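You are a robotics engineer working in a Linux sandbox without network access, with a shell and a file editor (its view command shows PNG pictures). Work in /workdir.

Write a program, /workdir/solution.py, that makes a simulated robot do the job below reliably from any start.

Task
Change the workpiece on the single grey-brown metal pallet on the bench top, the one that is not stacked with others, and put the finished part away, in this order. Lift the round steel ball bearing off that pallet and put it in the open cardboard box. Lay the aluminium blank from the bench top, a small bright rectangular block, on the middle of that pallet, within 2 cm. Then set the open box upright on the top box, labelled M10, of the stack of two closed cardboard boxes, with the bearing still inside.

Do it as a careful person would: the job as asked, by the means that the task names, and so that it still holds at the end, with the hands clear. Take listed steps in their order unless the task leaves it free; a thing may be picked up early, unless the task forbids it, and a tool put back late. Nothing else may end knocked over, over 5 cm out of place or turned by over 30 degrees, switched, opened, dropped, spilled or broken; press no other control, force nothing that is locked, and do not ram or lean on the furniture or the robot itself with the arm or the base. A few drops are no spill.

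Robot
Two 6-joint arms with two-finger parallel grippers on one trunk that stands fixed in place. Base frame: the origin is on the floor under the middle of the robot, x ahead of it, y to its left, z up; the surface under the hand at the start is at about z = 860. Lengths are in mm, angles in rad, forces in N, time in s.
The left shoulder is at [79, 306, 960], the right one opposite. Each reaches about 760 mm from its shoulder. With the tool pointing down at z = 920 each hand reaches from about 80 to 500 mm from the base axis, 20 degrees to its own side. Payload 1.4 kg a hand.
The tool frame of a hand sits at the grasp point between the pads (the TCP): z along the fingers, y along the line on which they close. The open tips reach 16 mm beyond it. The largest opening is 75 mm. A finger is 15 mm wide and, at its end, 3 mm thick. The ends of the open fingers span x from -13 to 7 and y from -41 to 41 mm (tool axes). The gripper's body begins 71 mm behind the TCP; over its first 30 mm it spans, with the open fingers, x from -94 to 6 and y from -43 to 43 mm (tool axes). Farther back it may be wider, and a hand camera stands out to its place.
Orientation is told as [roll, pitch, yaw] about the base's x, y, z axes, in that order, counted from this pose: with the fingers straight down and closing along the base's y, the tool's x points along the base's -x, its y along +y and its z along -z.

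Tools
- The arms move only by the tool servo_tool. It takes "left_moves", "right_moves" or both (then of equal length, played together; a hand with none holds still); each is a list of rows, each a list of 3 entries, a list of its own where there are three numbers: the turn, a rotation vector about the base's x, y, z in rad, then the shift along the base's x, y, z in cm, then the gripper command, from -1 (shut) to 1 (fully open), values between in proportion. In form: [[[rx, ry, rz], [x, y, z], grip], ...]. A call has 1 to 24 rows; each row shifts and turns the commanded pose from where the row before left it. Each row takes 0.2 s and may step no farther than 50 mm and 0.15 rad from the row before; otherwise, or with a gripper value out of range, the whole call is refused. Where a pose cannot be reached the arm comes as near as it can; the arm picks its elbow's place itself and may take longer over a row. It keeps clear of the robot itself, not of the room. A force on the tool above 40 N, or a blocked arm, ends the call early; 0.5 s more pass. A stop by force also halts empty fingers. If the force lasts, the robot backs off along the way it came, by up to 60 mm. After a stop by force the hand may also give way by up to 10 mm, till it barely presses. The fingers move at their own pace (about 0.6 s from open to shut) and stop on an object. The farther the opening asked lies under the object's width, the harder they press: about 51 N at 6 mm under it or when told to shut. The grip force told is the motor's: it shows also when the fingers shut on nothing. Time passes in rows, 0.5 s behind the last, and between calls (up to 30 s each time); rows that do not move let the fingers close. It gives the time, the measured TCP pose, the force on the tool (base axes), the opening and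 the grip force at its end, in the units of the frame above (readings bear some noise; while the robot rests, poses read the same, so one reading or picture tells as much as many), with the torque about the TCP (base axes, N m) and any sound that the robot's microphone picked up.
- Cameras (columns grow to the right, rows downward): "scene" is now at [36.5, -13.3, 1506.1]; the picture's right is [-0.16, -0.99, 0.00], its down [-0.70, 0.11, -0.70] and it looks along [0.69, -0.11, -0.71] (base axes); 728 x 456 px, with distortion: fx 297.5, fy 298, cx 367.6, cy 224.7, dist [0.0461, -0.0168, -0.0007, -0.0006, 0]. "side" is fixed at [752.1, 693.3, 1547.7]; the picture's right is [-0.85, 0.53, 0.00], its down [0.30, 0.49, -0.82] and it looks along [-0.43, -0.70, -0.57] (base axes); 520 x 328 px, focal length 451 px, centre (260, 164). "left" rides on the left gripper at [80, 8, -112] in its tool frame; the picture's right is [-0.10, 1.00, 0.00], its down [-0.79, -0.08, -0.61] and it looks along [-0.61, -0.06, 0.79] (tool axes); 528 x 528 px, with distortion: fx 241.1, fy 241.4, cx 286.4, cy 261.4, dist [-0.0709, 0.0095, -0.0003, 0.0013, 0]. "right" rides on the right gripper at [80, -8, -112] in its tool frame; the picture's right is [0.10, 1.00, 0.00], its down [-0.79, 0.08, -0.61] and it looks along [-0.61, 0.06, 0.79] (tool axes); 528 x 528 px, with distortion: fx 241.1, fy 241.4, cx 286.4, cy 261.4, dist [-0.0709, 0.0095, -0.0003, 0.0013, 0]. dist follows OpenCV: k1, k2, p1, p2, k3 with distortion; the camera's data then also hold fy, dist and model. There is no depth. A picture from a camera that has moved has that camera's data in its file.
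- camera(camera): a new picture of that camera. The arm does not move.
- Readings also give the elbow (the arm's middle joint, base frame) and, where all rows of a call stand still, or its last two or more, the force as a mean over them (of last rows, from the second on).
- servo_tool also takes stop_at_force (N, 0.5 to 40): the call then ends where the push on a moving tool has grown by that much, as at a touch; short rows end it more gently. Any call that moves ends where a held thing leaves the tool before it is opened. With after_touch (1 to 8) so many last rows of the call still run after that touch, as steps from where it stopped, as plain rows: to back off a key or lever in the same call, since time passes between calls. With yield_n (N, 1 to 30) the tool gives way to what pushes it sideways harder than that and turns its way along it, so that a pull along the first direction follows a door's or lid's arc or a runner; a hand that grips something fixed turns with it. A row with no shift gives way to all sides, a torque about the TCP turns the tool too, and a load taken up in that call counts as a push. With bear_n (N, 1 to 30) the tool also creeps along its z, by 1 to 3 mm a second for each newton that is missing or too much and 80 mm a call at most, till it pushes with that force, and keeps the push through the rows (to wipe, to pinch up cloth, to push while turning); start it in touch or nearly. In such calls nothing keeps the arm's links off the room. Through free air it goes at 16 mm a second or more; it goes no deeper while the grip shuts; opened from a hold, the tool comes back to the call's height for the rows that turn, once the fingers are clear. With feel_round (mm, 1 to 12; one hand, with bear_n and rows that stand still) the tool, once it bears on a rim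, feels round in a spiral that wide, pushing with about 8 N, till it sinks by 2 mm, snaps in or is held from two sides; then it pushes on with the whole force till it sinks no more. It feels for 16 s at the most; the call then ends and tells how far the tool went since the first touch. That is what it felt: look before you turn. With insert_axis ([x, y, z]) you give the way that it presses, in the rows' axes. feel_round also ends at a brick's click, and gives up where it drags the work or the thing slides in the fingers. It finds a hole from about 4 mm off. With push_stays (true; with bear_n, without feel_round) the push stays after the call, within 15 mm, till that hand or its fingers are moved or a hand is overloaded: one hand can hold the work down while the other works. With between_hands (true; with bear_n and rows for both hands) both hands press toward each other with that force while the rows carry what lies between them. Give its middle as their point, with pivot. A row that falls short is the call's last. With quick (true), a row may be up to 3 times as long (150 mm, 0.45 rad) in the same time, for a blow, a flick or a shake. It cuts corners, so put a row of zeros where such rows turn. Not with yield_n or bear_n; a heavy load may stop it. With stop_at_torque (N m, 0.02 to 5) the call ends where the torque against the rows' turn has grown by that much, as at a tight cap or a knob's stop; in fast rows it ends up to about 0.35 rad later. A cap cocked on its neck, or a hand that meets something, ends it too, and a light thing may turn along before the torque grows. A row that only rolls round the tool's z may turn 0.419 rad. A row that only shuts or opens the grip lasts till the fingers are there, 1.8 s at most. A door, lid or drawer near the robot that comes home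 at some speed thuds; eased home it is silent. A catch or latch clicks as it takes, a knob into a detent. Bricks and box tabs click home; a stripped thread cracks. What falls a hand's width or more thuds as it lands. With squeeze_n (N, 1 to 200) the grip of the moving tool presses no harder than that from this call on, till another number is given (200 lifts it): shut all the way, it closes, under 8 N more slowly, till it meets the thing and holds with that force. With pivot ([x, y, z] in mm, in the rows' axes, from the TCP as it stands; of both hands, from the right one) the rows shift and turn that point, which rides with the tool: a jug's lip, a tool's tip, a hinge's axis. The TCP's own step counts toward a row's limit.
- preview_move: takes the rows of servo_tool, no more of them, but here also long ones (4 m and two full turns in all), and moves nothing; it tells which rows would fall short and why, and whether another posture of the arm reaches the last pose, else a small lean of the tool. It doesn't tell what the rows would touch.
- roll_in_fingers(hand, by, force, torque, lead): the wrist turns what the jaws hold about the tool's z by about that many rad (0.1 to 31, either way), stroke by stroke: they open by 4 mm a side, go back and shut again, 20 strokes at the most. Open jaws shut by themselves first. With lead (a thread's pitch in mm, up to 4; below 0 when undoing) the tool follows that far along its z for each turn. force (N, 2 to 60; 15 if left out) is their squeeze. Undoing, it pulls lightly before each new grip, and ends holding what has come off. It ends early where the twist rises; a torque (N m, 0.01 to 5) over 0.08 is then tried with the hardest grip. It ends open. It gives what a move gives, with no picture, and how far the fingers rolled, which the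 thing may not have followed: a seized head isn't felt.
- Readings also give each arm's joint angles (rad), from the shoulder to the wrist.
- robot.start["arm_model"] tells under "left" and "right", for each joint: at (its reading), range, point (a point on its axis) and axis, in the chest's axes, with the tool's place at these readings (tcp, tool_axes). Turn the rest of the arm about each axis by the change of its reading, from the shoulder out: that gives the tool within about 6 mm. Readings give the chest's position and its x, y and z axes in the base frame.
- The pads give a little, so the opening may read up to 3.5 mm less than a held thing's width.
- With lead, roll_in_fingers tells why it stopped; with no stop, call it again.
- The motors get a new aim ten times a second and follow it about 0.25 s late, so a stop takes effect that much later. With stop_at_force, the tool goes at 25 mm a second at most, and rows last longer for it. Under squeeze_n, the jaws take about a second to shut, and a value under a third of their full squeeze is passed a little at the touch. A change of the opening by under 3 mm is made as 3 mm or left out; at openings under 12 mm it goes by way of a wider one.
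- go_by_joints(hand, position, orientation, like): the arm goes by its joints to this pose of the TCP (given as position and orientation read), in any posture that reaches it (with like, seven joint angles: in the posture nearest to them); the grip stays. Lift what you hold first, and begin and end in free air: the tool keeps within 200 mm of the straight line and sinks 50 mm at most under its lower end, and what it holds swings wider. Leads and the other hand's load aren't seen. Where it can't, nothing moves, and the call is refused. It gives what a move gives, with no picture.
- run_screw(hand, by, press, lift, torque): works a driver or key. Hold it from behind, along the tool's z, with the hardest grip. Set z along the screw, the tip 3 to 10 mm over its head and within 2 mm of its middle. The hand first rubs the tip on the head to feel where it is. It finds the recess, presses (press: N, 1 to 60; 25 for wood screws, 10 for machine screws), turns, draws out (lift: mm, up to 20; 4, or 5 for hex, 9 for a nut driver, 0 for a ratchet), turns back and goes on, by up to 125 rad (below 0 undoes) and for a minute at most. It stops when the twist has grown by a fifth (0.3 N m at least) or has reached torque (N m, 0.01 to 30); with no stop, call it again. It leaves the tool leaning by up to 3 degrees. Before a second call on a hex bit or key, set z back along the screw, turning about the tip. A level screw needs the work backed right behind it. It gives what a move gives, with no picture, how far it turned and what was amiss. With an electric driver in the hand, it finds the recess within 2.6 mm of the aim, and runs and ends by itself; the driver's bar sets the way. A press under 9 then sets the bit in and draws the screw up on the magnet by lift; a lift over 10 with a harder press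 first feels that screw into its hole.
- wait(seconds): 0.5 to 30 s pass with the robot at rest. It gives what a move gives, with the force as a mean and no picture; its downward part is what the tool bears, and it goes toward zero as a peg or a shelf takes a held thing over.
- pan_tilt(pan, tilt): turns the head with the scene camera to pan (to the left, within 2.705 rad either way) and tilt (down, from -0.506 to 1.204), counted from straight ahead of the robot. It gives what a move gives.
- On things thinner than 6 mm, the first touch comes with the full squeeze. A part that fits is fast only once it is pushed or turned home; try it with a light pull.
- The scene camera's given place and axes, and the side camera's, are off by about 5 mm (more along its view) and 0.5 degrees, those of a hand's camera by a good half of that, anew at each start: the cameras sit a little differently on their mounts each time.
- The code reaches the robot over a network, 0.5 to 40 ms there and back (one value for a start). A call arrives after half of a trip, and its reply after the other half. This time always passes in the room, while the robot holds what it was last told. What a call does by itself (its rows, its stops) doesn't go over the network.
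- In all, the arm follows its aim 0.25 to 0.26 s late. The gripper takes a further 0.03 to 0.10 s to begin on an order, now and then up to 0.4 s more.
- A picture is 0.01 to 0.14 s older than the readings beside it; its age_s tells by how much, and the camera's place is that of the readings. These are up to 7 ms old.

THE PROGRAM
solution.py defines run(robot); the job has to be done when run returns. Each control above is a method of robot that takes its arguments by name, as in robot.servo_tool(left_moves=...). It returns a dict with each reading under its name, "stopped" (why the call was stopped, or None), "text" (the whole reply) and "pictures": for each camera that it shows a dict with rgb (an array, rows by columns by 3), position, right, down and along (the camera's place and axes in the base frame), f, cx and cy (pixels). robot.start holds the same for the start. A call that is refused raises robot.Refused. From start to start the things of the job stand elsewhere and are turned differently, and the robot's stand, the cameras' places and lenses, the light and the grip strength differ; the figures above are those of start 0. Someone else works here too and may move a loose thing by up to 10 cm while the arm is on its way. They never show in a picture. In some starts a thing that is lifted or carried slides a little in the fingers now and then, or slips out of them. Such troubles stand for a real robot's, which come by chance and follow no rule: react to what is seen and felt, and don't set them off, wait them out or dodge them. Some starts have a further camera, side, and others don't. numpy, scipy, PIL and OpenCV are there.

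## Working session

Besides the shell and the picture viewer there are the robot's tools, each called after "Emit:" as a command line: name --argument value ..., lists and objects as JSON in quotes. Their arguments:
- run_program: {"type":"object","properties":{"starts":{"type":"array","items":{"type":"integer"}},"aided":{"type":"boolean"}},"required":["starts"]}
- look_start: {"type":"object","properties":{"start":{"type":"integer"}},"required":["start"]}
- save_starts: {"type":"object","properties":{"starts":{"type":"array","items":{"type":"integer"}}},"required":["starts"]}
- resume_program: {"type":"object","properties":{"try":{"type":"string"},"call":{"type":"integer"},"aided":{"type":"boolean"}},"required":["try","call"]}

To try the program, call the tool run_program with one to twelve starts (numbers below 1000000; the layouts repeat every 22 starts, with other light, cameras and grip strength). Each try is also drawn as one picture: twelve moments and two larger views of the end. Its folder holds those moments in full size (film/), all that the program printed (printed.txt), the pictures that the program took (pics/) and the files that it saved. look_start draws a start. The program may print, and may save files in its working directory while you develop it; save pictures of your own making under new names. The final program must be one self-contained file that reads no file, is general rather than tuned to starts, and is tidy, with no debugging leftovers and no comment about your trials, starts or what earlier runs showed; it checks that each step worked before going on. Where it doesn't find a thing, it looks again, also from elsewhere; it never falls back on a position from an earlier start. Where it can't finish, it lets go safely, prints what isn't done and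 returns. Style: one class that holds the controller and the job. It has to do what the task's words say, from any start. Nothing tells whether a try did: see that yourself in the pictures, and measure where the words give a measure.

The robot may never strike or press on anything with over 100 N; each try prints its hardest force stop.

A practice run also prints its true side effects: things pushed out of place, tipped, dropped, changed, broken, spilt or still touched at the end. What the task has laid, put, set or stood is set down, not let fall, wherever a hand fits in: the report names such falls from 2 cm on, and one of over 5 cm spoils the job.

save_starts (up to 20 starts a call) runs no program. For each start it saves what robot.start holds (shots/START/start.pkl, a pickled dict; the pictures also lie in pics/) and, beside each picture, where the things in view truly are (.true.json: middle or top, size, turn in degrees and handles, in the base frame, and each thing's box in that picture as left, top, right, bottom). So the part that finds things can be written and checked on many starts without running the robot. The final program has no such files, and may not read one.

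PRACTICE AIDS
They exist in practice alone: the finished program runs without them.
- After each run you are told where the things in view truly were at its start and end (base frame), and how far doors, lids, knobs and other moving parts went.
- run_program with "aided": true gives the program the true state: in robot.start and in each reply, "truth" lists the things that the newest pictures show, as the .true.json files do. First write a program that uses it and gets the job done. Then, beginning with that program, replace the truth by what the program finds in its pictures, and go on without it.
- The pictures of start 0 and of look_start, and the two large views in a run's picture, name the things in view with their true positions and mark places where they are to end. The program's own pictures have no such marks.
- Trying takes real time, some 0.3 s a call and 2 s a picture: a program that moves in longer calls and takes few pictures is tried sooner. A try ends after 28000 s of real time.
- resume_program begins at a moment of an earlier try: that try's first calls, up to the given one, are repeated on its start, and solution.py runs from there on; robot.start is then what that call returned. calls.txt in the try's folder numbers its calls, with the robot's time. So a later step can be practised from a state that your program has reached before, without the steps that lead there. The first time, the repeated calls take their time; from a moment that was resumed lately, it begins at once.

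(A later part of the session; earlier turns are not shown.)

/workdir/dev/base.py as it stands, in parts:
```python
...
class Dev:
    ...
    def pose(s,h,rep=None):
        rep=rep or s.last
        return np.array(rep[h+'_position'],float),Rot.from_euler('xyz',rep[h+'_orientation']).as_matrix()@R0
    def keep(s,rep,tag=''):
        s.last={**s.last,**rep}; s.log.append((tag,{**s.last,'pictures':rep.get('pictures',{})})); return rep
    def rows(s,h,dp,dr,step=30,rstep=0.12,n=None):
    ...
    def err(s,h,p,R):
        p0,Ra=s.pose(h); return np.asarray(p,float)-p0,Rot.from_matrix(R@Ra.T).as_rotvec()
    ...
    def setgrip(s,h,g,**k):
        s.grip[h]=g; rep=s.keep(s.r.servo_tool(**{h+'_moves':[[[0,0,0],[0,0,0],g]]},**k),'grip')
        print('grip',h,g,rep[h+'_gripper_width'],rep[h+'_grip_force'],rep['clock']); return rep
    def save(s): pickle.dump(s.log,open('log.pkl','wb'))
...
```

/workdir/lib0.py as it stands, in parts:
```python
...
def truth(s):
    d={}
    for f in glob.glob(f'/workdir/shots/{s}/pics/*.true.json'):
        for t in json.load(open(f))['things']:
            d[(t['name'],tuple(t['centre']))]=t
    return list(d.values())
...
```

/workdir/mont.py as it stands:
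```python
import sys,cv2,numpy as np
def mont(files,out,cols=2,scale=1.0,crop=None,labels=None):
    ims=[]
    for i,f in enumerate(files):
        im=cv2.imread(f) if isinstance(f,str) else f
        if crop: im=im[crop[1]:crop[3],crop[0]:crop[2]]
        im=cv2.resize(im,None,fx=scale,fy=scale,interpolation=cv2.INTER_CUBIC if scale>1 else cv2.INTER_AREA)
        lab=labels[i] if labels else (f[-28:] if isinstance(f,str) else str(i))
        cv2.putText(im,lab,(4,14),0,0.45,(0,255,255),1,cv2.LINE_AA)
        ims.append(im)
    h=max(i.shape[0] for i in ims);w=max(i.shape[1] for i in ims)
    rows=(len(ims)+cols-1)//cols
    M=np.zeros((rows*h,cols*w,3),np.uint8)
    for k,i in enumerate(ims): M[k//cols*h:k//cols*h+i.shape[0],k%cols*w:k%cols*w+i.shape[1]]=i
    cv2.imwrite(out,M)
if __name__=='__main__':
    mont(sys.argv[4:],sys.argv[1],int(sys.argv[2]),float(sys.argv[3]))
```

```bash
cd /workdir/dev; cat > p1_head.py <<'E'
"""Change the workpiece on the single pallet and put the finished part away.

The head camera finds the things; the hand cameras refine their places and, in the
same filter, the errors of the arms and of the camera mounts.  Every move is checked
against a model of the arm and the things, and every step is checked in a picture.
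Lengths are in mm, angles in rad, poses are 4 x 4 matrices in the base frame.
"""
from types import SimpleNamespace

import cv2
import numpy as np
from scipy.spatial.transform import Rotation

DEG = np.pi / 180
BENCH = 860.0
SIDES = {"left": 1, "right": -1}
FULL_OPENING = 75.0
FINGERS_DOWN = np.diag([-1.0, 1.0, -1.0])

# Arm: base turn, shoulder, elbow, wrist pitch, wrist yaw, roll.
UPPER_ARM, FOREARM, WRIST = 264.0, np.array([245.0, 0.0, 60.0]), 74.0
WRIST_TO_TCP = np.array([44.0, 0.0, 166.3])
JOINT_LOW = np.array([-2.5, -1.5, 0.45, -1.53, -1.53, -2.05])
JOINT_HIGH = np.array([2.5, 2.05, 3.0, 1.53, 1.53, 2.05])

# Cross sections of the hand in tool axes: z, x from, x to, and thickness or half width.
FINGER = [(17, -5, 5, 3), (0, -20, 5, 8), (-20, -36, 5, 16), (-42, -66, 5, 27),
          (-55, -95, 5, 37), (-71, -95, 5, 37)]
PALM = [(-71, -94, 6, 45), (-101, -94, 6, 45), (-102, -74, -14, 30), (-150, -74, -14, 30)]
# Outline of a finger as its own camera sees it: x, distance from the pad, z.
FINGER_INNER = [(0, 0, 20), (-15, 0, 5), (-27, 0, -10), (-41, 0, -30)]
FINGER_OUTER = [(0, 2.5, 20), (3, 5.5, 16), (3, 8.7, 0), (3, 15.7, -20), (3, 24, -40)]

# Length, width and height of the things; their frames lie in the middle of their foot.
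SIZES = {"box": (200, 160, 80), "top box": (200, 130, 70), "lower box": (200, 130, 70),
         "pallet": (215, 200, 32), "blank": (60, 40, 20), "bearing": (52, 52, 15)}
WALL = 4.0
PALLET_CHAMFER = 21.0
SEAL_RADII = (16.5, 22.3)


def turn(axis, angle):
    """Rotation matrices about axis 0, 1 or 2 for an angle or an array of angles."""
    angle = np.asarray(angle, float)
    i, j = (axis + 1) % 3, (axis + 2) % 3
    out = np.zeros(angle.shape + (3, 3))
    out[..., axis, axis] = 1
    out[..., i, i] = out[..., j, j] = np.cos(angle)
    out[..., j, i] = np.sin(angle)
    out[..., i, j] = -np.sin(angle)
    return out


def pose(place=(0, 0, 0), axes=np.eye(3)):
    place, axes = np.asarray(place, float), np.asarray(axes, float)
    out = np.zeros(np.broadcast_shapes(place.shape[:-1], axes.shape[:-2]) + (4, 4))
    out[..., :3, :3], out[..., :3, 3], out[..., 3, 3] = axes, place, 1
    return out


def tool_axes(heading, tilt):
    """Axes of a tool that closes level and leans by tilt from straight down toward heading."""
    return turn(2, heading) @ turn(1, -np.asarray(tilt)) @ FINGERS_DOWN


def nudged(frame, step):
    """The frame shifted by step[:3] and turned about its origin by step[3:]."""
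    return pose(frame[:3, 3] + step[:3], Rotation.from_rotvec(step[3:]).as_matrix() @ frame[:3, :3])


def difference(start, end):
    """The step that nudges start to end."""
    spin = Rotation.from_matrix(end[:3, :3] @ start[:3, :3].T).as_rotvec()
    return np.r_[end[:3, 3] - start[:3, 3], spin]


def raised(frame, height):
    return pose((0, 0, height)) @ frame


def yaw_of(frame):
    return np.arctan2(frame[..., 1, 0], frame[..., 0, 0])


def outward(frame, points):
    """Points given in the frame, in the base frame."""
    return np.asarray(points, float) @ np.swapaxes(frame[..., :3, :3], -1, -2) + frame[..., None, :3, 3]


def inward(frame, points):
    """Points given in the base frame, in the frame."""
    return (np.asarray(points, float) - frame[..., None, :3, 3]) @ frame[..., :3, :3]


def unit(vectors):
    return vectors / np.maximum(np.linalg.norm(vectors, axis=-1, keepdims=True), 1e-9)


def arm_base(hand):
    return np.array([60.0, 300.0 * SIDES[hand], 960.0])


def forward(hand, joints):
    """Elbow, wrist pitch joint, wrist frame and tool pose at these joint angles."""
    swing, shoulder, elbow, pitch, yaw, roll = np.moveaxis(joints, -1, 0)
    plane = turn(2, swing)
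    at_elbow = arm_base(hand) + plane @ [20, 0, 0] + plane @ turn(1, shoulder) @ [0, 0, UPPER_ARM]
    at_pitch = at_elbow + plane @ turn(1, shoulder + elbow - np.pi / 2) @ FOREARM
    link = plane @ turn(1, shoulder + elbow + pitch - np.pi)
    at_wrist = at_pitch + link @ [0, 0, -WRIST]
    axes = link @ turn(0, yaw) @ turn(2, roll) @ FINGERS_DOWN
    return at_elbow, at_pitch, pose(at_wrist, link), pose(at_wrist + axes @ WRIST_TO_TCP, axes)


def inverse(hand, tool):
    """Joint angles for tool poses; out of reach, the elbow angle falls under its range."""
    x, y, z = np.moveaxis(tool[..., :3, 3] - tool[..., :3, :3] @ WRIST_TO_TCP - arm_base(hand), -1, 0)
    swing = np.arctan2(y, x)
    rest = turn(2, -swing) @ tool[..., :3, :3] @ FINGERS_DOWN
    lean = np.arctan2(rest[..., 0, 2], rest[..., 2, 2])
    out, up = np.hypot(x, y) - 20 + WRIST * np.sin(lean), z + WRIST * np.cos(lean)
    lower = np.linalg.norm(FOREARM)
    cosine = (out ** 2 + up ** 2 - UPPER_ARM ** 2 - lower ** 2) / (2 * UPPER_ARM * lower)
    bend = np.arccos(np.clip(cosine, -1, 1))
    shoulder = np.arctan2(out, up) - np.arctan2(lower * np.sin(bend), UPPER_ARM + lower * np.cos(bend))
    elbow = bend + np.arctan2(FOREARM[2], FOREARM[0])
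    return np.stack([swing, shoulder, elbow, np.pi + lean - shoulder - elbow,
                     np.arcsin(np.clip(-rest[..., 1, 2], -1, 1)),
                     np.arctan2(rest[..., 1, 0], rest[..., 1, 1])], -1)


def rectangle(length, width):
    return np.array([(1, 1), (-1, 1), (-1, -1), (1, -1)]) * (length / 2, width / 2)


def circle(radius, count=24):
    angles = np.arange(count) * 2 * np.pi / count
    return radius * np.c_[np.cos(angles), np.sin(angles)]


def outline(name):
    """Corners of a thing as seen from above, counter-clockwise."""
    length, width, _ = SIZES[name]
    if name == "bearing":
        return circle(length / 2)
    if name == "pallet":
        cut = 2 * PALLET_CHAMFER
        corners = np.r_[rectangle(length - cut, width), rectangle(length, width - cut)]
        return corners[np.argsort(np.arctan2(corners[:, 1], corners[:, 0]))]
    return rectangle(length, width)


def at_height(corners, z):
    return np.c_[corners, np.full(len(corners), float(z))]


def ring(corners, z):
    points = at_height(corners, z)
    return list(zip(points, np.roll(points, -1, 0)))


def posts(corners, low, high):
    return list(zip(at_height(corners, low), at_height(corners, high)))


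def edge_samples(lines, spacing, dark_side=None):
    """Rows of point, piece of edge and, where known, the direction to the edge's dark side."""
    rows = []
    for start, end in np.array(lines, float):
        count = max(1, round(np.linalg.norm(end - start) / spacing))
        for share in (np.arange(count) + 0.5) / count:
            point = start + share * (end - start)
            rows.append([point, (end - start) / count, dark_side(point) if dark_side else np.zeros(3)])
    return np.array(rows)


def model_edges(name):
    length, width, height = SIZES[name]
    corners = outline(name)
    if name == "bearing":
        inner, outer = (ring(circle(radius), height) for radius in SEAL_RADII)
        return np.r_[edge_samples(inner, 9, lambda p: unit(p * (1, 1, 0))),
                     edge_samples(outer, 9, lambda p: unit(p * (-1, -1, 0)))]
    lines = ring(corners, height)
    if name != "pallet":
        lines += ring(corners, 0) + posts(corners, 0, height)
    if name == "box":
        inside = rectangle(length - 2 * WALL, width - 2 * WALL)
        lines += ring(inside, height) + ring(inside, WALL) + posts(inside, WALL, height)
    return edge_samples(lines, 3 if name == "blank" else 7)


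def finger_edges(opening):
    rows = []
    for side in (-1, 1):
        for line, inside in ((FINGER_INNER, (0, side, 0)), (FINGER_OUTER, (0, -side, 0))):
            points = (np.array(line, float) + (0, opening / 2, 0)) * (1, side, 1)
            rows.append(edge_samples(list(zip(points, points[1:])), 2.5, lambda _, way=inside: way))
    return np.concatenate(rows)


def model_blocks(name):
    """The thing as blocks: rows of middle and half size."""
    x, y, z = np.array(SIZES[name]) / 2
    w = WALL / 2
    if name == "box":
        return np.array([[(0, 0, w), (x, y, w)]] + [[(s * (x - w), 0, z), (w, y, z)] for s in (-1, 1)]
                        + [[(0, s * (y - w), z), (x, w, z)] for s in (-1, 1)])
    if name == "pallet":
        return np.array([[(0, 0, z), (x - PALLET_CHAMFER, y, z)], [(0, 0, z), (x, y - PALLET_CHAMFER, z)]])
    return np.array([[(0, 0, z), (x, y, z)]])


def hand_sections(opening):
    """The two fingers and the palm, each as a stack of four-cornered cross sections."""
    def section(z, x0, x1, y0, y1):
        return [(x0, y0, z), (x1, y0, z), (x1, y1, z), (x0, y1, z)]
    fingers = [[section(z, x0, x1, side * opening / 2, side * (opening / 2 + thick))
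                for z, x0, x1, thick in FINGER] for side in (-1, 1)]
    palm = [section(z, x0, x1, -half, half) for z, x0, x1, half in PALM]
    return [np.array(part, float) for part in fingers + [palm]]


EDGES = {name: model_edges(name) for name in SIZES}
BLOCKS = {name: model_blocks(name) for name in SIZES}

# The filter's state, six numbers to a slot, and how well each is known at first.
SLOTS = ["head mount"] + [f"{hand} {part}" for hand in SIDES for part in ("joints", "drift", "mount")] + list(SIZES)
SLOT = {name: slice(6 * i, 6 * i + 6) for i, name in enumerate(SLOTS)}
FIRST_SPREAD = {"head mount": (5, 5, 8, 0.6 * DEG, 0.6 * DEG, 0.6 * DEG),
                "joints": np.array([0.7, 0.7, 1.0, 2.5, 2.5, 2.0]) * DEG,
                "drift": (5, 5, 7, 0.4 * DEG, 0.4 * DEG, 0.4 * DEG),
                "mount": (3, 3, 4, 0.35 * DEG, 0.35 * DEG, 0.35 * DEG)}

E
cat > p2_see.py <<'E'

class Unfinished(Exception):
    """The job cannot go on."""


class PalletChange:
    """The controller and the job."""

    def __init__(self, robot):
        self.robot = robot
        self.readings = dict(robot.start)
        self.random = np.random.default_rng(0)
        self.things = {}
        self.held = {hand: None for hand in SIDES}
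        self.opening = {hand: self.readings[hand + "_gripper_width"] for hand in SIDES}
        self.errors = {name: np.zeros(6) for name in SLOTS if name not in SIZES}
        self.covariance = np.eye(6 * len(SLOTS))
        for name in self.errors:
            self.forget(name, FIRST_SPREAD.get(name, FIRST_SPREAD[name.split()[1]]))

    # ------------------------------------------------------------------ what is known

    def forget(self, name, spread):
        """Cut a slot of the state loose from the others and give it this uncertainty."""
        slot = SLOT[name]
        self.covariance[slot, :] = self.covariance[:, slot] = 0
        self.covariance[slot, slot] = np.diag(np.square(spread))

    def loosen(self, name, spread):
        self.covariance[SLOT[name], SLOT[name]] += np.diag(np.square(spread))

    def suppose(self, name, frame, shift=12.0, spin=6 * DEG):
        """Take a thing to rest level at about this pose."""
        self.things[name] = pose(frame[:3, 3], turn(2, yaw_of(frame)))
        self.forget(name, (shift, shift, 0.4, 0.1 * DEG, 0.1 * DEG, spin))

    def read_pose(self, hand):
        axes = Rotation.from_euler("xyz", self.readings[hand + "_orientation"]).as_matrix()
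        return pose(self.readings[hand + "_position"], axes @ FINGERS_DOWN)

    def true_pose(self, hand, read=None, errors=None):
        """Where the tool really is when its pose reads so."""
        read = self.read_pose(hand) if read is None else read
        errors = errors or self.errors
        joints = inverse(hand, read)
        bend = difference(forward(hand, joints)[3], forward(hand, joints + errors[hand + " joints"])[3])
        return nudged(read, bend + errors[hand + " drift"])

    def reading_for(self, hand, target):
        """What the tool's pose has to read for the tool to be at target."""
        read = target
        for _ in range(4):
            read = nudged(read, difference(self.true_pose(hand, read), target))
        return read

    # ------------------------------------------------------------------ pictures

    def take_view(self, camera):
        picture = self.robot.camera(camera=camera)["pictures"][camera]
        light = np.log(cv2.GaussianBlur(picture["rgb"].astype(np.float32), (0, 0), 0.8) + 20)
        tones = np.dstack([light.mean(2), 1.5 * (light[..., 0] - light[..., 2])])
        axes = Rotation.from_matrix(np.array([picture["right"], picture["down"], picture["along"]]).T)
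        view = SimpleNamespace(
            camera=camera, rgb=picture["rgb"], tones=tones,
            grain=float(np.median(np.linalg.norm(np.diff(tones, axis=1), axis=2))),
            given=pose(picture["position"], axes.as_matrix()),
            focal=np.array([picture["f"], picture.get("fy", picture["f"])]),
            centre=np.array([picture["cx"], picture["cy"]]),
            distortion=np.array(picture.get("dist", np.zeros(5)), float))
        view.covered = self.robot_mask(view)
        return view

    def camera_pose(self, view, errors=None):
        errors = errors or self.errors
        if view.camera not in SIDES:
            return view.given @ nudged(np.eye(4), errors["head mount"])
        mount = np.linalg.inv(self.read_pose(view.camera)) @ view.given
        return self.true_pose(view.camera, errors=errors) @ mount @ nudged(np.eye(4), errors[view.camera + " mount"])

    @staticmethod
    def project(view, eye, points):
        """Pixels of base-frame points for a camera at the pose eye."""
        local = (points - eye[:3, 3]) @ eye[:3, :3]
        depth = np.maximum(local[..., 2], 1e-3)
        x, y = local[..., 0] / depth, local[..., 1] / depth
        k1, k2, p1, p2, k3 = view.distortion
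        r2 = np.minimum(x * x + y * y, 3.0)
        gain = 1 + r2 * (k1 + r2 * (k2 + r2 * k3))
        bent = np.stack([x * gain + 2 * p1 * x * y + p2 * (r2 + 2 * x * x),
                         y * gain + 2 * p2 * x * y + p1 * (r2 + 2 * y * y)], -1)
        return np.clip(bent * view.focal + view.centre, -5000, 5000)

    def robot_mask(self, view):
        """The pixels that the robot's own hands and arms cover."""
        mask = np.zeros(view.rgb.shape[:2], np.uint8)
        eye = self.camera_pose(view)
        for hand in SIDES:
            tool = self.true_pose(hand)
            for part in hand_sections(self.readings[hand + "_gripper_width"]):
                for near, far in zip(part, part[1:]):
                    corners = outward(tool, np.r_[near, far])
                    corners = corners[inward(eye, corners)[:, 2] > 15]
                    if len(corners) > 2:
                        pixels = self.project(view, eye, corners).astype(np.int32)
                        cv2.fillConvexPoly(mask, cv2.convexHull(pixels), 1)
            if hand != view.camera:
                middles, radii = self.arm_balls(hand, tool)
                for pixel, local, radius in zip(self.project(view, eye, middles), inward(eye, middles), radii):
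                    if local[2] > max(2 * radius, 0.5 * np.hypot(*local[:2])):
                        cv2.circle(mask, (int(pixel[0]), int(pixel[1])), int(view.focal[0] * radius / local[2]), 1, -1)
        return cv2.dilate(mask, np.ones((9, 9), np.uint8)) > 0

    @staticmethod
    def arm_balls(hand, tool):
        """Balls that enclose the arm, the wrist and the hand camera, at these tool poses."""
        elbow, pitch, wrist, _ = forward(hand, inverse(hand, tool))
        share = np.linspace(0, 1, 6)[:, None]
        camera = [(x, 8 * SIDES[hand] * x / 84, -119) for x in (0, 15, 30, 45, 60, 84)]
        middles = [arm_base(hand) + share * (elbow - arm_base(hand))[..., None, :],
                   elbow[..., None, :] + share * (pitch - elbow)[..., None, :],
                   outward(wrist, [(0, 0, 0), (0, 0, 37), (65, 0, 15)]), outward(tool, camera)]
        radii = [40, 40, 40, 40, 45, 60] + [55, 42, 36, 34, 34, 44] + [34, 38, 48] + [8] * 5 + [17]
        return np.concatenate(middles, -2), np.array(radii, float)

    # ------------------------------------------------------------------ fitting models to a picture

    @staticmethod
    def hidden(points, eye, frames):
        """Which points lie behind a thing as seen from the camera."""
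        behind = np.zeros(len(points), bool)
        for name, frame in frames.items():
            local = inward(frame, points)
            way = inward(frame, eye[None, :3, 3]) - local
            way[np.abs(way) < 1e-6] = 1e-6
            for middle, half in BLOCKS.get(name, ()):
                a, b = (middle - half + 0.3 - local) / way, (middle + half - 0.3 - local) / way
                behind |= np.maximum(np.minimum(a, b).max(1), 0) < np.minimum(np.maximum(a, b).min(1), 1)
        return behind

    def visible_edges(self, view, eye, frames, names):
        """The edge samples of these models that the camera can see, with their owners' numbers."""
        samples, owners = [], []
        for number, name in enumerate(names):
            rows = finger_edges(self.readings[view.camera + "_gripper_width"]) if name == "fingers" else EDGES[name]
            rows = rows @ frames[name][:3, :3].T
            rows[:, 0] += frames[name][:3, 3]
            local = inward(eye, rows[:, 0])
            pixels = self.project(view, eye, rows[:, 0])
            shown = (local[:, 2] > 20) & (np.hypot(local[:, 0], local[:, 1]) < 1.6 * local[:, 2])
            shown &= np.all((pixels > 4) & (pixels < np.array(view.covered.shape[::-1]) - 5), 1)
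            if name != "fingers":
                shown[shown] = ~view.covered[pixels[shown, 1].astype(int), pixels[shown, 0].astype(int)]
            shown[shown] = ~self.hidden(rows[shown, 0], eye, frames)
            samples.append(rows[shown])
            owners.append(np.full(shown.sum(), number))
        return np.concatenate(samples), np.concatenate(owners)

    def match_edges(self, view, eye, samples, reach):
        """Search across each edge sample, up to reach pixels, for the edge in the picture."""
        points = samples[:, 0]
        pixels = self.project(view, eye, points)
        piece = (self.project(view, eye, points + 0.01 * samples[:, 1]) - pixels) * 100
        along = unit(piece)
        across = along[:, ::-1] * (-1, 1)
        darker = np.sign(((self.project(view, eye, points + 0.01 * samples[:, 2]) - pixels) * across).sum(1))
        offsets = np.arange(-reach - 1, reach + 1.1, 0.5)
        profile = 0
        for aside in (-1.5, 0, 1.5):
            grid = ((pixels + aside * along)[:, None] + offsets[:, None] * across[:, None]).astype(np.float32)
            profile = profile + cv2.remap(view.tones, grid, None, cv2.INTER_LINEAR, borderMode=cv2.BORDER_REPLICATE) / 3
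        slope, offsets = profile[:, 2:] - profile[:, :-2], offsets[1:-1]
        strength = np.where(darker[:, None] == 0, np.linalg.norm(slope, axis=2), -darker[:, None] * slope[..., 0])
        before, here, after = strength[:, :-2], strength[:, 1:-1], strength[:, 2:]
        faint = max(0.015, 1.6 * view.grain)
        clarity = np.where((here >= before) & (here >= after) & (here > faint), here / (np.abs(here) + 3 * faint), 0)
        best = np.arange(len(points)), (clarity * np.exp(-0.5 * (offsets[1:-1] / reach) ** 2)).argmax(1)
        curve = np.minimum(before[best] - 2 * here[best] + after[best], -1e-6)
        miss = offsets[1:-1][best[1]] + np.clip(0.25 * (before[best] - after[best]) / curve, -0.25, 0.25)
        pull = np.stack([((self.project(view, eye, points + step) - pixels) * across).sum(1) / 0.01
                         for step in 0.01 * np.eye(3)], 1)
        return SimpleNamespace(miss=miss, clarity=clarity[best], pull=pull,
                               length=np.linalg.norm(piece, axis=1))

    def refine(self, view, names, frames, certainty, steps, reach):
        """Move the camera and the named models from these steps on till their edges fit."""
        for reach in [r for r in (24, 16, 10, 6, 4, 3, 3) if r <= max(reach, 4)] + [0]:
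            moved = {**self.things, **{name: nudged(frame, step)
                                       for name, frame, step in zip(names, frames[1:], steps.reshape(-1, 6)[1:])}}
            eye = nudged(frames[0], steps[:6])
            samples, owners = self.visible_edges(view, eye, moved, names)
            if len(samples) < 8:
                return None
            match = self.match_edges(view, eye, samples, reach or 3)
            tolerance = 0.6 + 0.3 * np.linalg.norm(match.pull, axis=1)
            if not reach:
                break
            effect = np.zeros((len(samples), len(steps)))
            effect[:, :6] = -np.c_[match.pull, np.cross(samples[:, 0] - eye[:3, 3], match.pull)]
            for number, name in enumerate(names):
                own = owners == number
                lever = samples[own, 0] - moved[name][:3, 3]
                effect[own, 6 * number + 6:6 * number + 12] = np.c_[match.pull[own], np.cross(lever, match.pull[own])]
            scale = np.maximum(tolerance, reach / 5)
            change = np.zeros(len(steps))
            for _ in range(6):
                weight = match.clarity * np.minimum(match.length / 8, 1) / (scale ** 2 + (match.miss - effect @ change) ** 2)
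                information = effect.T @ (effect * weight[:, None]) + certainty
                change = np.linalg.solve(information, effect.T @ (weight * match.miss) - certainty @ steps)
            steps = steps + change
        fits = (match.clarity > 0) * np.exp(-0.5 * (match.miss / (1.3 * tolerance)) ** 2)
        length = np.bincount(owners, match.length, len(names))
        share = np.bincount(owners, match.length * fits, len(names)) / np.maximum(length, 1)
        merit = (np.minimum(match.length / 8, 1) * fits * (0.5 + match.clarity)).sum() - 0.5 * steps @ certainty @ steps
        return SimpleNamespace(steps=steps, information=information, merit=merit,
                               share=dict(zip(names, share)), length=dict(zip(names, length)))

    def fit(self, view, names):
        """The best fit of the named things to a picture, given what is known so far."""
        def own_frames(errors):
            tool = [self.true_pose(view.camera, errors=errors)] if view.camera in SIDES else []
            return [self.camera_pose(view, errors)] + tool

        frames = own_frames(self.errors)
        link = np.zeros((6 * (len(frames) + len(names)), len(self.covariance)))
        for part in self.errors:
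            if part.split()[0] == view.camera.replace("scene", "head"):
                for k, step in enumerate(1e-4 * np.eye(6)):
                    changed = own_frames({**self.errors, part: self.errors[part] + step})
                    link[:6 * len(frames), SLOT[part].start + k] = np.concatenate(
                        [difference(a, b) for a, b in zip(frames, changed)]) / 1e-4
        for name in names:
            link[6 * len(frames):6 * len(frames) + 6, SLOT[name]] = np.eye(6)
            frames.append(self.things[name])
        names = ["fingers"] * (view.camera in SIDES) + list(names)
        prior = link @ self.covariance @ link.T
        prior += np.diag(np.tile([0.3 ** 2] * 3 + [(0.03 * DEG) ** 2] * 3, len(frames)))
        certainty = np.linalg.inv(prior)

        guesses = self.random.standard_normal((16, len(prior))) @ np.linalg.cholesky(prior).T
        guesses[0] = 0
        doubt = self.pixel_doubt(view, frames, guesses)
        tries = [self.refine(view, names, frames, certainty, guess, 2 * doubt)
                 for guess in guesses[:int(np.clip(1.2 * doubt - 2, 1, 16))]]
        best = max((found for found in tries if found), key=lambda found: found.merit, default=None)
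        if best:
            best.gain, best.prior = self.covariance @ link.T @ certainty, prior
        return best

    def pixel_doubt(self, view, frames, guesses):
        """By how many pixels the least certain model in view may be off."""
        doubt = 2.0
        for number, frame in enumerate(frames[1:], 1):
            local = inward(frames[0], frame[None, :3, 3])[0]
            if np.hypot(*local[:2]) < 1.3 * local[2]:
                pixels = [self.project(view, nudged(frames[0], guess[:6]), frame[:3, 3] + guess[6 * number:][:3])
                          for guess in guesses]
                doubt = max(doubt, np.linalg.norm(np.std(pixels, 0)))
        return doubt

    def accept(self, found):
        """Take a fit into the state."""
        change = found.gain @ found.steps
        self.covariance -= found.gain @ (found.prior - np.linalg.inv(found.information)) @ found.gain.T
        self.covariance = (self.covariance + self.covariance.T) / 2
        for name in self.errors:
            self.errors[name] = self.errors[name] + change[SLOT[name]]
        for name in self.things:
            self.things[name] = nudged(self.things[name], change[SLOT[name]])

    # ------------------------------------------------------------------ finding things from the head

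    def top_view(self, view, height, middle=(600, 0), size=(720, 1240), scale=2.5):
        """The picture as seen from straight above on the plane at this height."""
        x, y = (centre + np.arange(-span / 2, span / 2, scale) for centre, span in zip(middle, size))
        points = np.stack([*np.meshgrid(x, y, indexing="ij"), np.full((len(x), len(y)), float(height))], -1)
        grid = self.project(view, self.camera_pose(view), points).astype(np.float32)
        tones = cv2.remap(view.tones, grid, None, cv2.INTER_LINEAR, borderMode=cv2.BORDER_REPLICATE)
        shown = cv2.remap((~view.covered).astype(np.uint8), grid, None, cv2.INTER_NEAREST) > 0
        return SimpleNamespace(points=points, light=tones[..., 0], warmth=tones[..., 1], shown=shown, scale=scale)

    def bench_tone(self, view):
        """Lightness and warmth of the bare bench top."""
        top = self.top_view(view, BENCH, (600, 0), (360, 700), 5)
        light, warmth = top.light[top.shown], top.warmth[top.shown]
        cool = (warmth < np.percentile(warmth, 60)) & (light > np.percentile(light, 30))
        return np.median(light[cool]), np.median(warmth[cool])

    def candidates(self, view, name, foot, count=4):
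        """The likeliest poses of a thing that stands at the height foot, by outline and colour."""
        top = self.top_view(view, foot + SIZES[name][2], scale=1.5 if name in ("blank", "bearing") else 3.0)
        light, warmth = self.bench_tone(view)
        light, warmth = top.light - light, top.warmth - warmth
        reach = int(np.hypot(*SIZES[name][:2]) / 2 / top.scale) + 6
        if name == "bearing":
            scores = [self.ring_score(top, reach)]
        else:
            colour = {"pallet": np.clip(np.minimum(warmth - 0.1, 0.7 - warmth) / 0.08, -1, 1),
                      "blank": np.clip(np.minimum(light / 0.15, (0.3 - warmth) / 0.1), -1, 1)
                      }.get(name, np.clip((warmth - 0.6) / 0.1, -1, 1))
            scores = self.outline_scores(top, name, reach, (colour * top.shown).astype(np.float32))
        score, angle = np.max(scores, 0), np.argmax(scores, 0) * np.pi / len(scores)
        found = []
        for _ in range(count):
            row, column = np.unravel_index(score.argmax(), score.shape)
            found.append((score[row, column], pose((*top.points[row, column, :2], foot), turn(2, angle[row, column]))))
            cv2.circle(score, (int(column), int(row)), int(20 / top.scale), -9, -1)
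        return found

    @staticmethod
    def outline_scores(top, name, reach, colour):
        """For each turn of a thing, how well its outline and colour suit each place of a top view."""
        gx, gy = (np.dstack([cv2.Sobel(tone, cv2.CV_32F, dx, 1 - dx) for tone in (top.light, top.warmth)]) / 8
                  for dx in (0, 1))
        power = (gx ** 2 + gy ** 2).sum(2) + (0.012 * top.scale) ** 2
        lines = [cv2.GaussianBlur(part.sum(2) / power * top.shown, (0, 0), 1.0) for part in (gx ** 2 - gy ** 2, 2 * gx * gy)]
        rim = edge_samples(ring(outline(name), 0), top.scale / 2)
        scores = []
        for angle in np.arange(0, 180, 4) * DEG:
            points, pieces = rim[:, 0] @ turn(2, angle).T, rim[:, 1] @ turn(2, angle).T
            cells = np.round(points[:, :2] / top.scale).astype(int) + reach
            double = 2 * np.arctan2(pieces[:, 1], pieces[:, 0]) + np.pi
            kernels = np.zeros((3, 2 * reach + 1, 2 * reach + 1), np.float32)
            np.add.at(kernels[0], tuple(cells.T), np.cos(double) / len(cells))
            np.add.at(kernels[1], tuple(cells.T), np.sin(double) / len(cells))
            cv2.fillConvexPoly(kernels[2], cv2.convexHull(cells[:, ::-1].astype(np.int32)), 1)
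            around = cv2.dilate(kernels[2], np.ones((9, 9), np.uint8)) - kernels[2]
            kernels[2] = 0.3 * kernels[2] / kernels[2].sum() - 0.15 * around / around.sum()
            scores.append(sum(cv2.filter2D(image, -1, kernel) for image, kernel in zip(lines + [colour], kernels)))
        return scores

    @staticmethod
    def ring_score(top, reach):
        """How much each place of a top view looks like the middle of the bearing's dark seal."""
        x, y = np.mgrid[-reach:reach + 1, -reach:reach + 1] * top.scale
        radius, sector = np.hypot(x, y), np.floor(np.arctan2(y, x) / (np.pi / 4)) % 8
        inner, outer = SEAL_RADII

        def band(middle, part):
            kernel = (np.exp(-0.5 * ((radius - middle) / 1.0) ** 2) * (sector == part)).astype(np.float32)
            return cv2.filter2D(top.light, -1, kernel / kernel.sum())
        dips = []
        for part in range(8):
            seal = band((inner + outer) / 2, part)
            dips += [band(inner - 2.5, part) - seal, band(outer + 2.5, part) - seal]
        return np.mean(np.clip(np.array(dips) / 0.12, -1, 1), 0) * top.shown
E
cat > t_find.py <<'E'
import sys,glob,pickle,time
src=''.join(open(f).read() for f in('p1_head.py','p2_see.py')); exec(compile(src,'src','exec'))
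sys.path.insert(0,'..'); from lib0 import truth,start
np.set_printoptions(precision=2,suppress=True,linewidth=170)
class Fake:
    def __init__(s,st): s.start=st; s.rep=st
    def camera(s,camera): return s.rep
def true_things(s):
    out={}
    for t in truth(s):
        n={'packing box':'box','pallet':'pallet','ball bearing':'bearing','stud box':'top box' if t['centre'][2]>930 else 'lower box','aluminium blank':'blank'}.get(t['name'])
        if n: out[n]=pose((t['centre'][0]+9*(n=='pallet'),t['centre'][1],t['foot_top_z'][0]),turn(2,t['yaw']*DEG))
    return out
if __name__=='__main__':
  for run in sorted(glob.glob('../runs/006*')):
    s=int(run.split('start')[1]); L=[r for t,r in pickle.load(open(run+'/log.pkl','rb')) if t.startswith('pic')]; T=true_things(s)
    rob=Fake(L[0]); J=PalletChange(rob); v=J.take_view('scene'); print(s,'grain %.3f'%v.grain,np.array(J.bench_tone(v)))
    for n in('box','top box','pallet','blank','bearing'):
        t=time.time(); C=J.candidates(v,n,T[n][2,3]); out=''
        for sc,F in C:
            J.things={}; J.suppose(n,F); f=J.fit(v,[n]); e=np.linalg.norm(F[:2,3]-T[n][:2,3])
            out+=' | %.2f %.2f %4d'%(sc,f.share[n] if f else 0,e)
        print('   %-8s'%n,out,'%.1fs'%(time.time()-t))
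E
python3 t_find.py
```

```text
1 grain 0.005 [ 5.28 -0.11]
   box       | 1.14 0.79    8 | 0.86 0.47   52 | 0.81 0.79   25 | 0.78 0.51  314 0.7s
   top box   | 1.18 0.76   10 | 0.94 0.62  297 | 0.78 0.75   50 | 0.76 0.44  303 0.8s
   pallet    | 1.04 0.87    4 | 0.78 0.87   25 | 0.61 0.67   43 | 0.61 0.56   70 0.6s
   blank     | 1.14 0.75    3 | 0.65 0.73  639 | 0.61 0.58  686 | 0.60 0.44  608 1.6s
   bearing   | 0.81 0.96    3 | 0.56 0.61  392 | 0.48 0.39  675 | 0.47 0.42  253 0.4s
12 grain 0.006 [ 5.23 -0.14]
   box       | 1.16 0.78    2 | 0.84 0.46  343 | 0.82 0.40   40 | 0.78 0.78   21 0.7s
   top box   | 1.19 0.82    7 | 0.92 0.61  304 | 0.79 0.83   36 | 0.75 0.83   15 0.8s
   pallet    | 1.03 0.92    4 | 0.78 0.92   14 | 0.61 0.92   35 | 0.61 0.64  261 0.6s
   blank     | 1.17 0.87    5 | 0.66 0.45  499 | 0.65 0.53  572 | 0.63 0.67  583 1.6s
   bearing   | 0.94 0.98    4 | 0.58 0.57  397 | 0.55 0.44  779 | 0.51 0.41  370 0.5s
13 grain 0.007 [ 5.32 -0.11]
   box       | 1.09 0.84   13 | 0.81 0.54  283 | 0.77 0.40   80 | 0.76 0.55  290 0.6s
   top box   | 1.21 0.78    8 | 0.78 0.49  242 | 0.78 0.62   58 | 0.77 0.55  278 0.7s
   pallet    | 0.94 0.90   12 | 0.71 0.69   36 | 0.69 0.67  308 | 0.66 0.62   10 0.6s
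   blank     | 1.13 0.85   12 | 0.75 0.70  591 | 0.63 0.45  518 | 0.55 0.63  421 1.6s
   bearing   | 0.65 0.86   12 | 0.57 0.55  385 | 0.49 0.31  711 | 0.47 0.26  720 0.4s
15 grain 0.007 [ 5.32 -0.09]
   box       | 1.09 0.81    4 | 0.83 0.52   31 | 0.82 0.52  312 | 0.77 0.53  316 0.7s
   top box   | 1.21 0.77    8 | 0.82 0.57  257 | 0.80 0.78   26 | 0.78 0.70   43 0.8s
   pallet    | 1.03 0.90    5 | 0.74 0.90   24 | 0.60 0.89   42 | 0.59 0.59   69 0.5s
   blank     | 1.17 0.87    3 | 0.66 0.47  439 | 0.61 0.54  623 | 0.58 0.55  649 1.6s
   bearing   | 0.77 0.96    1 | 0.61 0.57  389 | 0.52 0.33  712 | 0.48 0.37  922 0.4s
19 grain 0.006 [5.38 0.03]
   box       | 1.10 0.81   11 | 0.80 0.81   30 | 0.80 0.60   50 | 0.77 0.81   25 0.7s
   top box   | 1.17 0.79    8 | 0.94 0.68  267 | 0.78 0.67   45 | 0.76 0.69  248 0.8s
   pallet    | 0.98 0.86   11 | 0.70 0.81   29 | 0.68 0.75  268 | 0.67 0.72  297 0.6s
   blank     | 1.10 0.82    3 | 0.79 0.62  623 | 0.78 0.42  665 | 0.66 0.48  536 1.5s
   bearing   | 0.99 0.95    7 | 0.64 0.60  370 | 0.61 0.48  456 | 0.55 0.50  245 0.4s
2 grain 0.011 [ 5.35 -0.1 ]
   box       | 1.05 0.80    5 | 0.84 0.51   33 | 0.82 0.50   32 | 0.77 0.52  279 0.6s
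   top box   | 1.19 0.74    8 | 0.76 0.72   44 | 0.76 0.54  249 | 0.73 0.71  247 0.7s
   pallet    | 1.05 0.85    8 | 0.81 0.85   24 | 0.65 0.65  291 | 0.63 0.87   18 0.5s
   blank     | 1.11 0.84    3 | 0.63 0.47  494 | 0.63 0.64  570 | 0.60 0.56  567 1.5s
   bearing   | 0.85 0.92    6 | 0.52 0.58  380 | 0.49 0.41  549 | 0.48 0.49  452 0.3s
21 grain 0.006 [ 5.34 -0.12]
   box       | 1.14 0.80   14 | 0.90 0.50   40 | 0.87 0.56  251 | 0.84 0.52   58 0.6s
   top box   | 1.16 0.88   16 | 0.94 0.60  215 | 0.86 0.61  215 | 0.81 0.69  220 0.7s
   pallet    | 0.98 0.90   13 | 0.71 0.89    8 | 0.66 0.66   31 | 0.60 0.62   26 0.5s
   blank     | 1.19 0.66   12 | 0.67 0.48  449 | 0.63 0.70  507 | 0.54 0.69  373 1.5s
   bearing   | 0.83 0.99   13 | 0.60 0.54  459 | 0.54 0.55  412 | 0.51 0.49  361 0.4s
4 grain 0.006 [ 5.25 -0.13]
   box       | 1.12 0.78   15 | 0.80 0.54  309 | 0.80 0.45   28 | 0.78 0.43   49 0.6s
   top box   | 1.18 0.74   13 | 0.80 0.73   30 | 0.78 0.55  238 | 0.77 0.66   40 0.7s
   pallet    | 0.99 0.82   19 | 0.77 0.81   15 | 0.67 0.71  292 | 0.63 0.71   31 0.5s
   blank     | 1.11 0.77   15 | 0.59 0.45  529 | 0.58 0.47  548 | 0.57 0.59  567 1.6s
   bearing   | 0.58 0.81   18 | 0.55 0.58  396 | 0.52 0.44  923 | 0.50 0.33  714 0.4s
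5 grain 0.005 [ 5.24 -0.06]
   box       | 1.09 0.77   13 | 0.90 0.54   48 | 0.79 0.78   30 | 0.78 0.41  262 0.7s
   top box   | 1.11 0.74   10 | 0.86 0.60  228 | 0.77 0.69   48 | 0.75 0.67  246 0.8s
   pallet    | 1.03 0.85   17 | 0.69 0.78   31 | 0.61 0.85   15 | 0.61 0.68  322 0.6s
   blank     | 1.16 0.79    6 | 0.69 0.65  652 | 0.65 0.55  715 | 0.64 0.56  557 1.6s
   bearing   | 0.93 0.91   12 | 0.62 0.56  369 | 0.59 0.40  506 | 0.57 0.53  342 0.4s
9 grain 0.004 [ 5.34 -0.06]
   box       | 1.13 0.79   11 | 0.86 0.46   44 | 0.86 0.54  325 | 0.82 0.79    8 0.7s
   top box   | 1.16 0.83   11 | 0.87 0.62  282 | 0.78 0.84   33 | 0.78 0.56  281 0.8s
   pallet    | 0.94 0.91   13 | 0.71 0.62   14 | 0.61 0.65   31 | 0.58 0.56  291 0.6s
   blank     | 1.19 0.78    9 | 0.66 0.40  496 | 0.60 0.62  577 | 0.55 0.66  451 1.6s
   bearing   | 1.00 0.98   11 | 0.67 0.61  411 | 0.58 0.51  461 | 0.53 0.42  790 0.4s
```

```bash
cd /workdir/dev; cat > t_hand.py <<'E'
from t_find import *
import t_find
from mont import mont
def overlay(J,v,names=None):
    im=v.rgb[...,::-1].copy(); eye=J.camera_pose(v); fr=dict(J.things); names=list(names or J.things)
    if v.camera in SIDES: fr['fingers']=J.true_pose(v.camera); names=['fingers']+names
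    S,o=J.visible_edges(v,eye,fr,names)
    if len(S):
        m=J.match_edges(v,eye,S,3)
        for u,d,c in zip(J.project(v,eye,S[:,0]),m.miss,m.clarity): cv2.circle(im,tuple((u*8).astype(int)),7,(0,255,0) if abs(d)<1.5 and c>0 else (0,0,255),-1,cv2.LINE_AA,3)
    cs,_=cv2.findContours(v.covered.astype(np.uint8),cv2.RETR_LIST,cv2.CHAIN_APPROX_NONE); cv2.drawContours(im,cs,-1,(255,200,0),1)
    return im
if __name__=='__main__':
  ims=[]; FM=[]; M={'left':[],'right':[]}
  for run in sorted(glob.glob('../runs/006*')):
    s=int(run.split('start')[1]); L=[(t.split()[1],r) for t,r in pickle.load(open(run+'/log.pkl','rb')) if t.startswith('pic')]; T=true_things(s)
    rob=Fake(L[0][1]); J=PalletChange(rob); v=J.take_view('scene')
    for n in('box','top box','pallet','blank','bearing'): J.suppose(n,J.candidates(v,n,T[n][2,3],1)[0][1])
    J.suppose('lower box',raised(J.things['top box'],-70)@pose((0,0,0),turn(2,np.pi/2)))
    f=J.fit(v,list(J.things)); J.accept(f); err=lambda:' '.join('%s %.0f,%.0f'%(n[:3],*(J.things[n]-T[n])[:2,3]) for n in J.things)
    print(s,err(),J.errors['head mount'][:3])
    for h,r in L[1:]:
        rob.rep=r; J.readings=r; J.loosen(h+' drift',(2,2,2,.4*DEG,.4*DEG,.4*DEG)); t=time.time(); v=J.take_view(h); f=J.fit(v,list(J.things)); J.accept(f); v.covered=J.robot_mask(v)
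        print('   ',h,' '.join('%s %.2f/%d'%(n[:3],f.share[n],f.length[n]) for n in f.share if f.length[n]),'mount',J.errors[h+' mount'][:3].round(1),'%.1fs'%(time.time()-t))
        ims.append(overlay(J,v)[:400])
        eye=J.camera_pose(v); S=finger_edges(r[h+'_gripper_width'])@J.true_pose(h)[:3,:3].T; S[:,0]+=J.true_pose(h)[:3,3]; m=J.match_edges(v,eye,S,4); FM.append(np.where(m.clarity>.3,m.miss*np.sign((m.pull*S[:,2]).sum(1))/np.linalg.norm(m.pull,axis=1),np.nan))
    for h in M: M[h].append(J.errors[h+' mount'][:3])
    print('   ',err())
  mont(ims[:12],'../v/a.png',4,.75)
  for h in M: print(h,np.mean(M[h],0),np.std(M[h],0))
  E=finger_edges(75); md=np.nanmedian(FM,0); n=len(E)//2
  print(np.c_[E[:n,0],md[:n],md[n:]][::2].round(1))
E
python3 t_hand.py
```

```text
1 box -7,-3 top -7,-2 pal -7,-3 bla -7,-2 bea -5,-4 low -5,-1 [ 1.46 -3.71 -7.22]
    right fin 0.83/448 box 0.85/739 pal 0.96/758 bea 0.96/240 mount [0.6 1.1 7.5] 0.7s
    right fin 0.91/447 box 0.88/1164 top 0.73/226 pal 0.96/202 bla 0.92/243 low 0.85/263 mount [1.1 1.7 7.7] 0.2s
    left fin 0.84/436 box 0.80/1566 top 0.90/165 pal 0.88/436 bea 0.85/129 low 0.88/220 mount [-0.6 -0.6  4.7] 0.9s
    box -2,-3 top -1,-0 pal -3,-4 bla -3,-2 bea -3,-4 low -1,-0
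12 box 0,2 top 3,5 pal -1,2 bla -1,2 bea -0,1 low 2,5 [-0.13 -5.7  -1.69]
    right fin 0.83/459 box 0.86/788 pal 0.87/769 bla 0.90/120 bea 0.96/234 mount [-2.4 -3.8  9.8] 0.7s
    right fin 0.89/460 box 0.83/814 top 0.85/142 pal 0.92/457 bla 0.91/332 bea 0.93/284 low 0.84/116 mount [-2.6 -3.9  9.7] 0.3s
    left fin 0.90/417 box 0.87/1650 pal 0.89/425 bla 0.97/250 bea 0.96/126 low 0.90/150 mount [-0.3 -0.3  0.4] 0.9s
    box 0,1 top 2,4 pal 0,-1 bla -1,-0 bea 0,-1 low 0,3
13 box -10,-6 top -8,-3 pal -9,-11 bla -11,-9 bea -8,-11 low -11,-5 [ 0.11 -2.45 -2.69]
    right fin 0.85/429 box 0.80/817 pal 0.94/810 bla 0.87/53 bea 0.95/230 mount [-0.9 -1.6  3.3] 0.8s
    right fin 0.90/431 box 0.81/506 top 0.89/107 pal 0.92/426 bla 0.95/327 bea 0.93/232 low 0.93/142 mount [-1.1 -1.6  2.9] 0.3s
    left fin 0.91/429 box 0.81/1080 top 0.84/558 pal 0.77/367 bla 0.88/281 bea 0.61/110 low 0.98/228 mount [-0.5 -2.   2.2] 1.1s
    box 1,-0 top -0,2 pal 1,-4 bla -0,-3 bea 2,-4 low -2,1
15 box 2,1 top 6,4 pal -1,1 bla -0,1 bea -1,-0 low 4,3 [-0.04 -5.76 -5.68]
    right fin 0.79/419 box 0.83/454 pal 0.88/698 bla 0.95/285 bea 0.96/225 mount [-2.7 -1.1 -0.5] 0.8s
    right fin 0.87/419 box 0.64/843 top 0.36/154 pal 0.46/638 bla 0.49/276 bea 0.34/224 low 0.35/175 mount [-2.7 -1.3 -0.8] 0.1s
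    left fin 0.88/443 box 0.81/1057 top 0.81/455 pal 0.86/339 bla 0.82/207 bea 0.45/101 low 0.97/353 mount [ 0.9 -3.8  5.3] 1.0s
    box -1,0 top 5,4 pal -4,-1 bla -3,-1 bea -4,-1 low 2,3
19 box -4,-2 top -3,1 pal -5,-5 bla -6,-2 bea -5,-4 low -3,-0 [ -0.65  -0.99 -15.42]
    right fin 0.79/431 box 0.86/754 pal 0.91/764 bea 0.96/227 mount [-0.8 -2.9  3.4] 0.7s
    right fin 0.88/432 box 0.85/902 top 0.85/157 pal 0.95/338 bla 0.92/320 bea 0.95/36 low 0.83/135 mount [-1.5 -2.9  3.4] 0.2s
    left fin 0.91/443 box 0.85/1551 top 0.87/338 pal 0.74/357 bla 0.90/330 bea 0.64/109 low 0.83/226 mount [-0.1 -0.   7.4] 1.0s
    box -1,-1 top -0,1 pal -2,-4 bla -2,-1 bea -2,-4 low -1,1
2 box -2,2 top -1,4 pal -3,2 bla -3,1 bea -2,1 low -1,4 [  1.2   -4.21 -18.35]
    right fin 0.87/440 box 0.84/784 top 0.80/19 pal 0.93/761 bla 0.56/55 bea 0.96/227 mount [-1.6 -5.3  3.7] 0.7s
    right fin 0.90/440 box 0.85/852 top 0.82/173 pal 0.97/383 bla 0.97/277 bea 0.95/203 low 0.78/106 mount [-1.3 -5.1  3.7] 0.2s
    left fin 0.77/440 box 0.87/1680 top 0.92/398 pal 0.89/421 bla 0.84/209 bea 0.95/135 low 0.95/233 mount [ 2.  -0.7  4.8] 0.9s
    box 3,5 top 1,6 pal 5,2 bla 3,2 bea 5,2 low 1,5
21 box 9,2 top 10,4 pal 7,2 bla 8,1 bea 8,1 low 9,3 [ 0.21 -4.88  6.82]
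    right fin 0.85/418 box 0.85/594 pal 0.89/744 bla 0.90/311 bea 0.96/221 mount [ 1.3 -3.5 -1.1] 0.8s
    right fin 0.90/418 box 0.83/915 top 0.84/258 pal 0.97/471 bla 0.94/278 bea 0.93/292 low 0.85/228 mount [ 1.3 -3.1 -1.2] 0.2s
    left fin 0.88/413 box 0.86/1693 top 0.83/453 pal 0.88/377 bla 0.84/254 bea 0.71/131 low 0.98/183 mount [ 0.7 -4.  -2.9] 1.0s
    box 7,1 top 8,3 pal 7,-1 bla 7,-0 bea 7,-1 low 7,2
4 box 10,9 top 7,10 pal 16,5 bla 10,6 bea 14,5 low 9,10 [-2.11 -4.52 -7.93]
    right fin 0.81/443 box 0.87/801 pal 0.92/778 bea 0.96/233 mount [-1.9 -1.5  6.7] 0.7s
    right fin 0.90/444 box 0.84/808 top 0.93/61 pal 0.88/422 bla 0.95/275 bea 0.95/244 low 0.83/52 mount [-2.  -1.2  6.4] 0.3s
    left fin 0.86/423 box 0.83/1363 top 0.74/579 pal 0.77/333 bla 0.84/295 bea 0.53/100 low 0.90/410 mount [ 1.8 -1.4  1.1] 1.1s
    box 4,4 top 4,6 pal 5,1 bla 2,2 bea 4,1 low 3,5
5 box -4,5 top -7,6 pal -2,1 bla -4,3 bea -2,2 low -6,6 [ -0.97  -3.74 -23.75]
    right fin 0.81/430 box 0.82/667 pal 0.89/759 bla 0.89/151 bea 0.95/227 mount [-0.9 -0.9  3.5] 0.8s
    right fin 0.89/432 box 0.81/809 top 0.79/121 pal 0.89/577 bla 0.95/280 bea 0.93/198 low 0.92/104 mount [-1.  -0.8  3.5] 0.2s
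    left fin 0.88/418 box 0.86/1538 top 0.83/361 pal 0.75/373 bla 0.76/280 bea 0.57/112 low 0.99/125 mount [ 1.5 -3.7 -0.6] 1.1s
    box -0,3 top -1,4 pal -0,-0 bla -1,1 bea -0,0 low -1,4
9 box 5,4 top 3,5 pal 7,1 bla 4,1 bea 6,1 low 3,5 [-0.55 -6.26  3.69]
    right fin 0.82/427 box 0.80/682 pal 0.91/727 bla 0.85/259 bea 0.97/226 mount [-2.2 -2.6  1. ] 0.8s
    right fin 0.89/427 box 0.75/634 top 0.93/62 pal 0.95/548 bla 0.90/306 bea 0.95/223 low 0.91/68 mount [-2.1 -2.8  0.8] 0.2s
    left fin 0.88/423 box 0.85/1306 top 0.90/359 pal 0.82/441 bla 0.89/200 bea 0.92/133 low 0.97/200 mount [-0.2 -1.7 -0. ] 1.0s
    box 2,0 top 3,3 pal 1,-1 bla 0,-0 bea 1,-1 low 3,3
left [ 0.51 -1.83  2.24] [0.94 1.44 3.06]
right [-1.19 -2.1   3.6 ] [1.32 1.8  3.35]
[[ -0.9 -37.5  19.1   0.2   0.3]
 [ -4.7 -37.5  15.3  -0.5  -0.4]
 [ -8.4 -37.5  11.6  -0.5  -0.3]
 [-12.2 -37.5   7.8  -0.3  -0.3]
 [-15.8 -37.5   4.1  -0.2  -0.1]
 [-18.8 -37.5   0.3  -0.1  -0.2]
 [-21.8 -37.5  -3.4  -0.   -0.1]
 [-24.8 -37.5  -7.2   0.1   0. ]
 [-27.7 -37.5 -11.    0.2   0.1]
 [-30.5 -37.5 -15.    0.4   0. ]
 [-33.3 -37.5 -19.    0.4   0.1]
 [-36.1 -37.5 -23.    0.5   0.1]
 [-38.9 -37.5 -27.    0.5   0.1]
 [  0.8 -40.8  19.   -2.5   nan]
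 [  3.  -43.2  14.9   0.   -0.1]
 [  3.  -44.1  10.3   0.1  -0. ]
 [  3.  -45.1   5.7   0.    0.1]
 [  3.  -46.    1.1   0.1   0.1]
 [  3.  -47.5  -3.8   0.6   0.5]
 [  3.  -49.3  -8.8   0.6   0.4]
 [  3.  -51.  -13.8   0.3   0.2]
 [  3.  -52.8 -18.8   0.1  -0. ]
 [  3.  -54.6 -23.3   0.   -0.1]
 [  3.  -56.4 -27.8   0.   -0.1]
 [  3.  -58.3 -32.2   0.1  -0.1]
 [  3.  -60.1 -36.7   0.   -0.1]]/workdir/dev/t_hand.py:31: RuntimeWarning: All-NaN slice encountered
  E=finger_edges(75); md=np.nanmedian(FM,0); n=len(E)//2
```

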